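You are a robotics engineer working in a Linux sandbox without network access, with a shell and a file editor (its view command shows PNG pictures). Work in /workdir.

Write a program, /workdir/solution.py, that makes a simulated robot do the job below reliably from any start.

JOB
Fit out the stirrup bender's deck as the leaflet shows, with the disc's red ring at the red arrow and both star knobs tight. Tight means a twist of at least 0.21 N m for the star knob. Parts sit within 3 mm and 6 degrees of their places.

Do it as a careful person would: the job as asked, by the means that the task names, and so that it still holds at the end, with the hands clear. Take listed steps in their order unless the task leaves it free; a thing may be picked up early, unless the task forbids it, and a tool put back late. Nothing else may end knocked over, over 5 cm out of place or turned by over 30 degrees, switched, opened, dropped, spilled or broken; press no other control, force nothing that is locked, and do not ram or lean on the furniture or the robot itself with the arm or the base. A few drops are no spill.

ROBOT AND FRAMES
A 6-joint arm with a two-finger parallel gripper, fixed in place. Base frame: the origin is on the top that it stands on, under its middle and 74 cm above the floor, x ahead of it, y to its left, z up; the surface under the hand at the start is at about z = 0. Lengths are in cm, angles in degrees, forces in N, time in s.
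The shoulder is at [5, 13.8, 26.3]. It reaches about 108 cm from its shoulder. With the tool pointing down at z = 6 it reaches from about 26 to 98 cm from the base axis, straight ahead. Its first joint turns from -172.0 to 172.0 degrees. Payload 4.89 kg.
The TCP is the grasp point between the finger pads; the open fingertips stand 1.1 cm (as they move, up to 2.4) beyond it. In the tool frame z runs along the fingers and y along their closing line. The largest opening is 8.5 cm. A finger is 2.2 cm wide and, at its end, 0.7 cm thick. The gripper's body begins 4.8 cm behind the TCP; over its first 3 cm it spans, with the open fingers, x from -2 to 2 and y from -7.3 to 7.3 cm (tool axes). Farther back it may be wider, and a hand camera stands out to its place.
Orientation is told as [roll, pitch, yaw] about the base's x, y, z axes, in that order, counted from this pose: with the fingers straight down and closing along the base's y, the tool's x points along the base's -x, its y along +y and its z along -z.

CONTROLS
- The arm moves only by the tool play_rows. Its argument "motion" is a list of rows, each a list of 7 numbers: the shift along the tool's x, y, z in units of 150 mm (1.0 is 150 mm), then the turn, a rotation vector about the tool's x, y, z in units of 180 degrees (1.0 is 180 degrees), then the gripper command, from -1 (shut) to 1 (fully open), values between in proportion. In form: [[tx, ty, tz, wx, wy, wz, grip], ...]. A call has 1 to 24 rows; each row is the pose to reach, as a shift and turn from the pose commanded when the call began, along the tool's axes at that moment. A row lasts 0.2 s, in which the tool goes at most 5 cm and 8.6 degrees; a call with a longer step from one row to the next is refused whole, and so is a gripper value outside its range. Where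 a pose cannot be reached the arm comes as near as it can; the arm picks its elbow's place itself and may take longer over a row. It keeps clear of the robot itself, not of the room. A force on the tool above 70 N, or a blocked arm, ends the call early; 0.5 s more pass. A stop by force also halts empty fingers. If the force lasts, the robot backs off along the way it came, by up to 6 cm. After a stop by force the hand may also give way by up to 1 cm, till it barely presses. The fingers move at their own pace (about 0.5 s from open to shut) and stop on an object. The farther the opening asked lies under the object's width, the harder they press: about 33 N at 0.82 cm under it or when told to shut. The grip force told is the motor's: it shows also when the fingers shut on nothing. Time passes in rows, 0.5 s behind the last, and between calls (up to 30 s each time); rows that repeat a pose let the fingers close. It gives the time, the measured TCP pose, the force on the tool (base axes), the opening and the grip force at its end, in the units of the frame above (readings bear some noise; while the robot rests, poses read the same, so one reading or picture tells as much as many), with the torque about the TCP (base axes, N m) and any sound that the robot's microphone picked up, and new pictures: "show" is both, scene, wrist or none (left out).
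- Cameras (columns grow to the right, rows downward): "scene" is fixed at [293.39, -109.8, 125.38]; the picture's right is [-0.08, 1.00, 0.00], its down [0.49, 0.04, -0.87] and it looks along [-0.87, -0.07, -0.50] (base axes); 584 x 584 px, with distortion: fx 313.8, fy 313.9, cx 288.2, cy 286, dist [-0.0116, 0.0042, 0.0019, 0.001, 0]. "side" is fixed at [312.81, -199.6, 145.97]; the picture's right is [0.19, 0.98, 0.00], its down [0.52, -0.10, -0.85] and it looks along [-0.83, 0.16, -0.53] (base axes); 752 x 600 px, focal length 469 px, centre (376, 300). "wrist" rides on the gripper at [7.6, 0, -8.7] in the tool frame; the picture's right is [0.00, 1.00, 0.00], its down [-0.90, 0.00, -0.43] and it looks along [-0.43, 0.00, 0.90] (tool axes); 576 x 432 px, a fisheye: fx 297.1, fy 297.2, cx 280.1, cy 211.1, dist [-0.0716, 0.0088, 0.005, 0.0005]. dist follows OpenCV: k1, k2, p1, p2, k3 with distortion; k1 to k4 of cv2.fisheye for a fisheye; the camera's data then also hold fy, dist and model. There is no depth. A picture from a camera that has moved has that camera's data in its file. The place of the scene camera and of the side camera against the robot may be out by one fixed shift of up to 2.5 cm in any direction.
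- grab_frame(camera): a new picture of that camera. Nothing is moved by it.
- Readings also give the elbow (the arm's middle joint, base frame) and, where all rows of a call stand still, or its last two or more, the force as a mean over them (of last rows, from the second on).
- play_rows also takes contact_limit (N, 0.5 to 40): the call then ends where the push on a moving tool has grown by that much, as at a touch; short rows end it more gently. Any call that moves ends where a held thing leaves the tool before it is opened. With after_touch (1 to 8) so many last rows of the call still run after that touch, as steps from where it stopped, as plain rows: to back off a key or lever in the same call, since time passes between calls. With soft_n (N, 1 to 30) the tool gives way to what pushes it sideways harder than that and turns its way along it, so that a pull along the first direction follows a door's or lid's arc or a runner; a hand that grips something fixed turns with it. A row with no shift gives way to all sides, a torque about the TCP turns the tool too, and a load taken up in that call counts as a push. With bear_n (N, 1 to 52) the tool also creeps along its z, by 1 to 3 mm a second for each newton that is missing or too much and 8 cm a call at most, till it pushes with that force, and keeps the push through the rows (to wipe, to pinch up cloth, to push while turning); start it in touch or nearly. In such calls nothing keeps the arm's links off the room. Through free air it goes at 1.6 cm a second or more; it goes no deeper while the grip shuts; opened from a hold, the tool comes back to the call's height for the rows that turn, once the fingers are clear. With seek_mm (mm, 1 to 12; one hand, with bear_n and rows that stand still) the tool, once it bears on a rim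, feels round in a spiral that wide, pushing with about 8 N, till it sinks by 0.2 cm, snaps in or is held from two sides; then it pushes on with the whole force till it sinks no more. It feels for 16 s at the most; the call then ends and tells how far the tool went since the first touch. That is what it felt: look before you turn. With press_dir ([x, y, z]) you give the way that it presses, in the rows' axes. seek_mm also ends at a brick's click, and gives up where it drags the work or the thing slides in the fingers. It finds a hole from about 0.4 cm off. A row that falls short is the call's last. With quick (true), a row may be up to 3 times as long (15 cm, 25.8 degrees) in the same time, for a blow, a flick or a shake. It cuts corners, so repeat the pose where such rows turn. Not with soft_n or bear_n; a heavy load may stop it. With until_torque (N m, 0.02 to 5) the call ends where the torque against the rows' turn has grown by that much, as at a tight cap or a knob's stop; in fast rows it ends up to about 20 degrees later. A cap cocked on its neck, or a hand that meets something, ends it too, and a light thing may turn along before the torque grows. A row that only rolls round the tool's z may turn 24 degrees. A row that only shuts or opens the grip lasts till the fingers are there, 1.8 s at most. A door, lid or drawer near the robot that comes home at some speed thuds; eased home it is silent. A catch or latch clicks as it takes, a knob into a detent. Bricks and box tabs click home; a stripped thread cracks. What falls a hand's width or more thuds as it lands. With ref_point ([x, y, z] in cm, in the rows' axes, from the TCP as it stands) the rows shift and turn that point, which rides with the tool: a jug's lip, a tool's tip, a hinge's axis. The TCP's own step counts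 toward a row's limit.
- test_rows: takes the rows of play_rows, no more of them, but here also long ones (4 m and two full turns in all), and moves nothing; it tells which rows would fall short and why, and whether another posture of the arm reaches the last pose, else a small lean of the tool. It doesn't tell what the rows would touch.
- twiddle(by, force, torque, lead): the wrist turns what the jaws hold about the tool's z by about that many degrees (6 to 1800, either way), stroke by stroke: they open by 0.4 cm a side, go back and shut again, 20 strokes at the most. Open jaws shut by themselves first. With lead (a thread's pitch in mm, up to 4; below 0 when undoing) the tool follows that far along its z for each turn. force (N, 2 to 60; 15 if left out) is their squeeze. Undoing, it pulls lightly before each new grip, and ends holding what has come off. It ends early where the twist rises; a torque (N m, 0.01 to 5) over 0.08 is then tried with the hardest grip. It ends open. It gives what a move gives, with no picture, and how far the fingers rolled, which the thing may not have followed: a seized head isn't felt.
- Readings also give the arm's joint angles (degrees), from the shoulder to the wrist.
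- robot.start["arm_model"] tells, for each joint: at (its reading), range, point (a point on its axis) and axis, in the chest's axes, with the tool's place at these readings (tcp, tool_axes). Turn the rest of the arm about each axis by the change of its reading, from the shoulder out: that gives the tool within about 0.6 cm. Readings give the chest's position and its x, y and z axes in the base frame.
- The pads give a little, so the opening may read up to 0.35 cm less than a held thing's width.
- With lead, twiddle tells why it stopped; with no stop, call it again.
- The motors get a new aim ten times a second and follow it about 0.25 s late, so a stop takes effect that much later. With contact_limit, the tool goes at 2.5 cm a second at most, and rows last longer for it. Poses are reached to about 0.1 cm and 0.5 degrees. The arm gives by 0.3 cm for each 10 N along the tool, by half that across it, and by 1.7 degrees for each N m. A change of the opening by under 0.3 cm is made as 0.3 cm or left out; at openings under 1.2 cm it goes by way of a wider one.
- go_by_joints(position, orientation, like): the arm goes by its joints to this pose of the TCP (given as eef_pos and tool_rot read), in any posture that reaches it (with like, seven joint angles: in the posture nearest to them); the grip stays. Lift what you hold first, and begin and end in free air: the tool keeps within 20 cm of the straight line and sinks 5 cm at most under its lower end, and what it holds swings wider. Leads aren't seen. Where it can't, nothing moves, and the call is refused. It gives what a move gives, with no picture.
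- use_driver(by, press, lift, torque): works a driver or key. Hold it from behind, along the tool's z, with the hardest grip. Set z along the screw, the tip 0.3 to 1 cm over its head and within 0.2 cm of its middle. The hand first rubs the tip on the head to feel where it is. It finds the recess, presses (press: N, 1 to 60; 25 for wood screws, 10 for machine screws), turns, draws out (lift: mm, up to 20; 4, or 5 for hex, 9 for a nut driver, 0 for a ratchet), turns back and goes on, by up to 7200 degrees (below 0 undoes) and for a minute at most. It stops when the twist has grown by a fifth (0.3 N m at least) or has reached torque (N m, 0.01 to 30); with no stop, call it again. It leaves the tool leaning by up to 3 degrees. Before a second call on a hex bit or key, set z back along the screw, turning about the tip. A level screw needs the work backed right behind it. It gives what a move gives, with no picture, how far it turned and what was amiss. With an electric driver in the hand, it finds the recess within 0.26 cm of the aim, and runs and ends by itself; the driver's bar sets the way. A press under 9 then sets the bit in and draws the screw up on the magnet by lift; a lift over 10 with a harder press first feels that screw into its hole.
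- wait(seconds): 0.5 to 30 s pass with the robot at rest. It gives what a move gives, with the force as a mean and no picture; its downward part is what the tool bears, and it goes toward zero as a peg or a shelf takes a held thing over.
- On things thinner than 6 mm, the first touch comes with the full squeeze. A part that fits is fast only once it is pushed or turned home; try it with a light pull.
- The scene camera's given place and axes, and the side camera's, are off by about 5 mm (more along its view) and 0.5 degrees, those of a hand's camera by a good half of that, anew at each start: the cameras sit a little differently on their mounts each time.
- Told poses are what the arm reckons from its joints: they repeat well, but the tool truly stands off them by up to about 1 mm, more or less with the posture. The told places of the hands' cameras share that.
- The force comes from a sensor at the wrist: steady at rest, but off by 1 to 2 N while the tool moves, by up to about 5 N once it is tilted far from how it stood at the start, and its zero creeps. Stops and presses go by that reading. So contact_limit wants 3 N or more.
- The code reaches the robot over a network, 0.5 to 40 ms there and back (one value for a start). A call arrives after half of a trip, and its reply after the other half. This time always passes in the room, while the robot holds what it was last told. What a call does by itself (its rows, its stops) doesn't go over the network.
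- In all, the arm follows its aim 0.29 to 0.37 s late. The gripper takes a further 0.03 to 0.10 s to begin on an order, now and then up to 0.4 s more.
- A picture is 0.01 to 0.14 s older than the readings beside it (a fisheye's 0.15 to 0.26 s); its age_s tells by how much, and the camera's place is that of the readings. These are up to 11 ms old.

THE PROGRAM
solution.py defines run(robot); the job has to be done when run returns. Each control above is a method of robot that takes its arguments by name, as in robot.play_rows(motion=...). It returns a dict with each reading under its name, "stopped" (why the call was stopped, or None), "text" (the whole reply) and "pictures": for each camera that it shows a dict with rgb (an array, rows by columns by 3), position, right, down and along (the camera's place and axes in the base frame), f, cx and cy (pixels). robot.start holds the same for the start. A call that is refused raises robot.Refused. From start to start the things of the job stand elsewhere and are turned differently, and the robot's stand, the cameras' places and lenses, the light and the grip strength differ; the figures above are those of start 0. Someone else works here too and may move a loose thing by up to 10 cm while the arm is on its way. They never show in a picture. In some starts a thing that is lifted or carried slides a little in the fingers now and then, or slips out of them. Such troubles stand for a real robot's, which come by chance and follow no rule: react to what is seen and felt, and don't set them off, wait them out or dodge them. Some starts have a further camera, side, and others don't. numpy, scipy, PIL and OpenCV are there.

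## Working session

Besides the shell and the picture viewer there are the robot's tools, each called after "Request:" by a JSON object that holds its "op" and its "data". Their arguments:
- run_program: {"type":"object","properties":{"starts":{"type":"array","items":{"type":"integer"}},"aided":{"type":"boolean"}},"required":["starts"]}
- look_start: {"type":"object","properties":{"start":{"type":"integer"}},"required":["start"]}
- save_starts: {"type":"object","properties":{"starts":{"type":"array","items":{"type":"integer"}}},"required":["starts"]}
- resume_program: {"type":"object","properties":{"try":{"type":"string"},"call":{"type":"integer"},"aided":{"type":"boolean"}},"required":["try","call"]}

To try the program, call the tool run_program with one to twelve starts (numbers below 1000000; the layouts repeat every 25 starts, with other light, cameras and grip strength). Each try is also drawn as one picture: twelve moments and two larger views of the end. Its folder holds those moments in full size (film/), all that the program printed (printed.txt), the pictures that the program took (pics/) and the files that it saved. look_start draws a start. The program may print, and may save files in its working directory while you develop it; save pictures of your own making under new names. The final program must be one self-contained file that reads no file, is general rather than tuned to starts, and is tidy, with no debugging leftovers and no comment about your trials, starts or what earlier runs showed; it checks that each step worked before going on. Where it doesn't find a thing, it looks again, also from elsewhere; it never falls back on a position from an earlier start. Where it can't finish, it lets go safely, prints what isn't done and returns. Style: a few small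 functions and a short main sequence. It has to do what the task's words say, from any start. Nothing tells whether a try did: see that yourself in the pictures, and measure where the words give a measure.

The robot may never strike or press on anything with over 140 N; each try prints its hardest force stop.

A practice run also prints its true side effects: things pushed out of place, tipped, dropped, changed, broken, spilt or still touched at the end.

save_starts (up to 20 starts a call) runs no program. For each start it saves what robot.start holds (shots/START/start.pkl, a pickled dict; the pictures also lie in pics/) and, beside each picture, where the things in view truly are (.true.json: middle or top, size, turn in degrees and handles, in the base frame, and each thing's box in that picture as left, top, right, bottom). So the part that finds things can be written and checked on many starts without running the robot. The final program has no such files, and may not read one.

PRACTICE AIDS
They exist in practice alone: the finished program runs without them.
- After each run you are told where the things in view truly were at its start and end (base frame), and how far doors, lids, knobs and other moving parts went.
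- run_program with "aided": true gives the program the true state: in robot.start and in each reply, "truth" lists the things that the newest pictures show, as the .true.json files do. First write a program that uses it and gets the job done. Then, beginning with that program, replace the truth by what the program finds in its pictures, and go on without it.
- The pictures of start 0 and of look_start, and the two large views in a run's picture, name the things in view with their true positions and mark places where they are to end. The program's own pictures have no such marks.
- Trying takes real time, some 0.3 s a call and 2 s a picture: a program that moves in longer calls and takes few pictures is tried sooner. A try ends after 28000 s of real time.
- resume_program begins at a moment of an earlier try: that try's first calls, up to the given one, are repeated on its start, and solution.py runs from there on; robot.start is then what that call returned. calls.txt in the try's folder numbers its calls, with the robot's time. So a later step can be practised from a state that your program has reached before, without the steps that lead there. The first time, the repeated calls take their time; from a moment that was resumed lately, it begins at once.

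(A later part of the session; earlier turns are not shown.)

```bash
cd /workdir && cmp solution.py old/solution_050.py && echo same && wc solution.py && python -m py_compile solution.py && grep -nE "open\(|truth|pickle|imwrite|np\.save|\.save\(" solution.py; ls runs | tail -14
```

```text
same
 1519  9287 72817 solution.py
049_start374
049_start392
051_start362
051_start372
051_start387
051_start397
051_start400
051_start401
051_start402
051_start403
051_start404
051_start405
051_start406
051_start407
```

View /workdir/runs/051_start407/film.png

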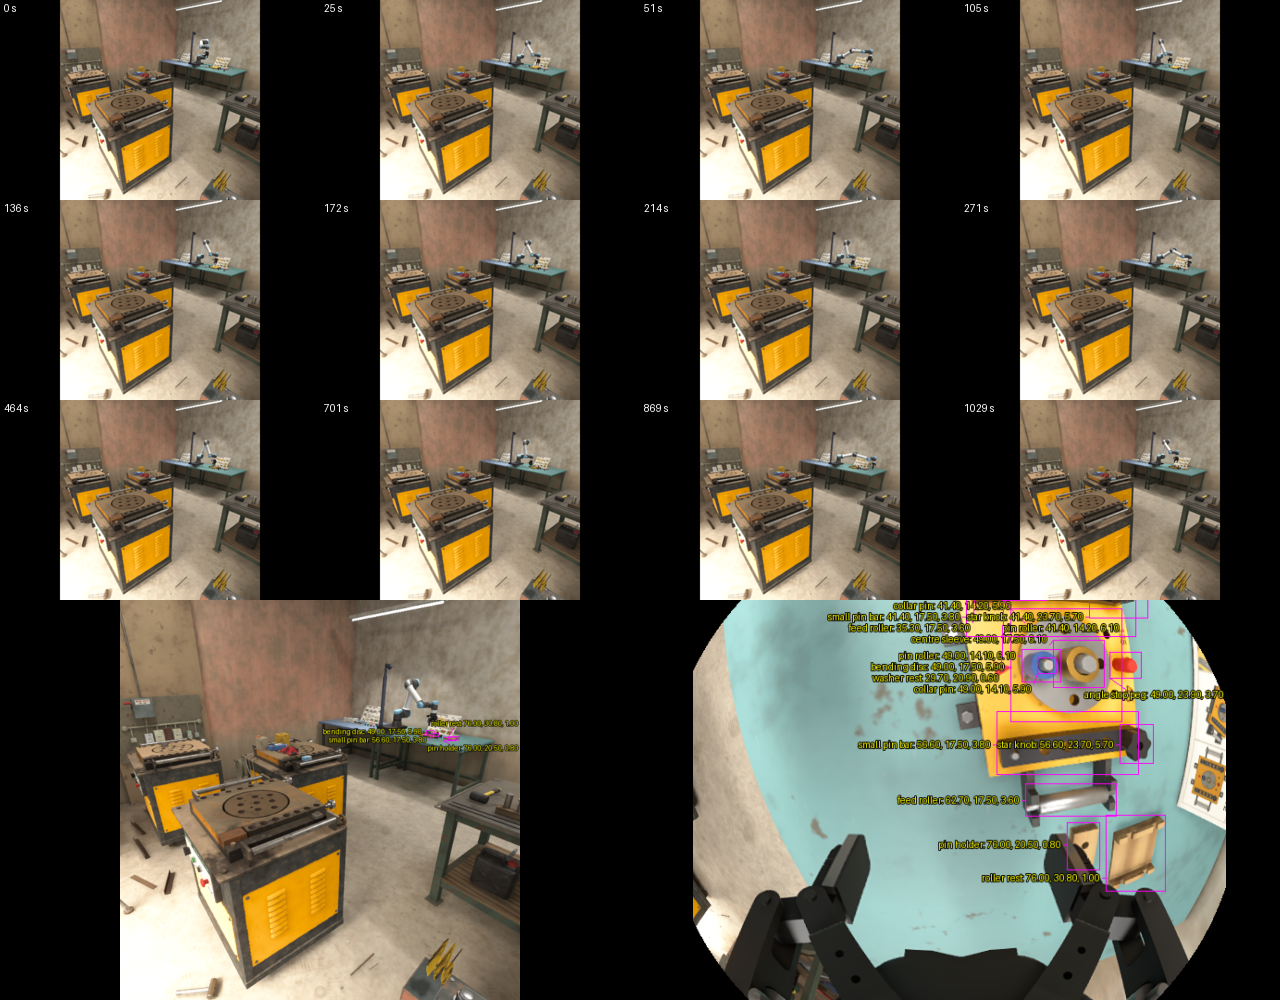

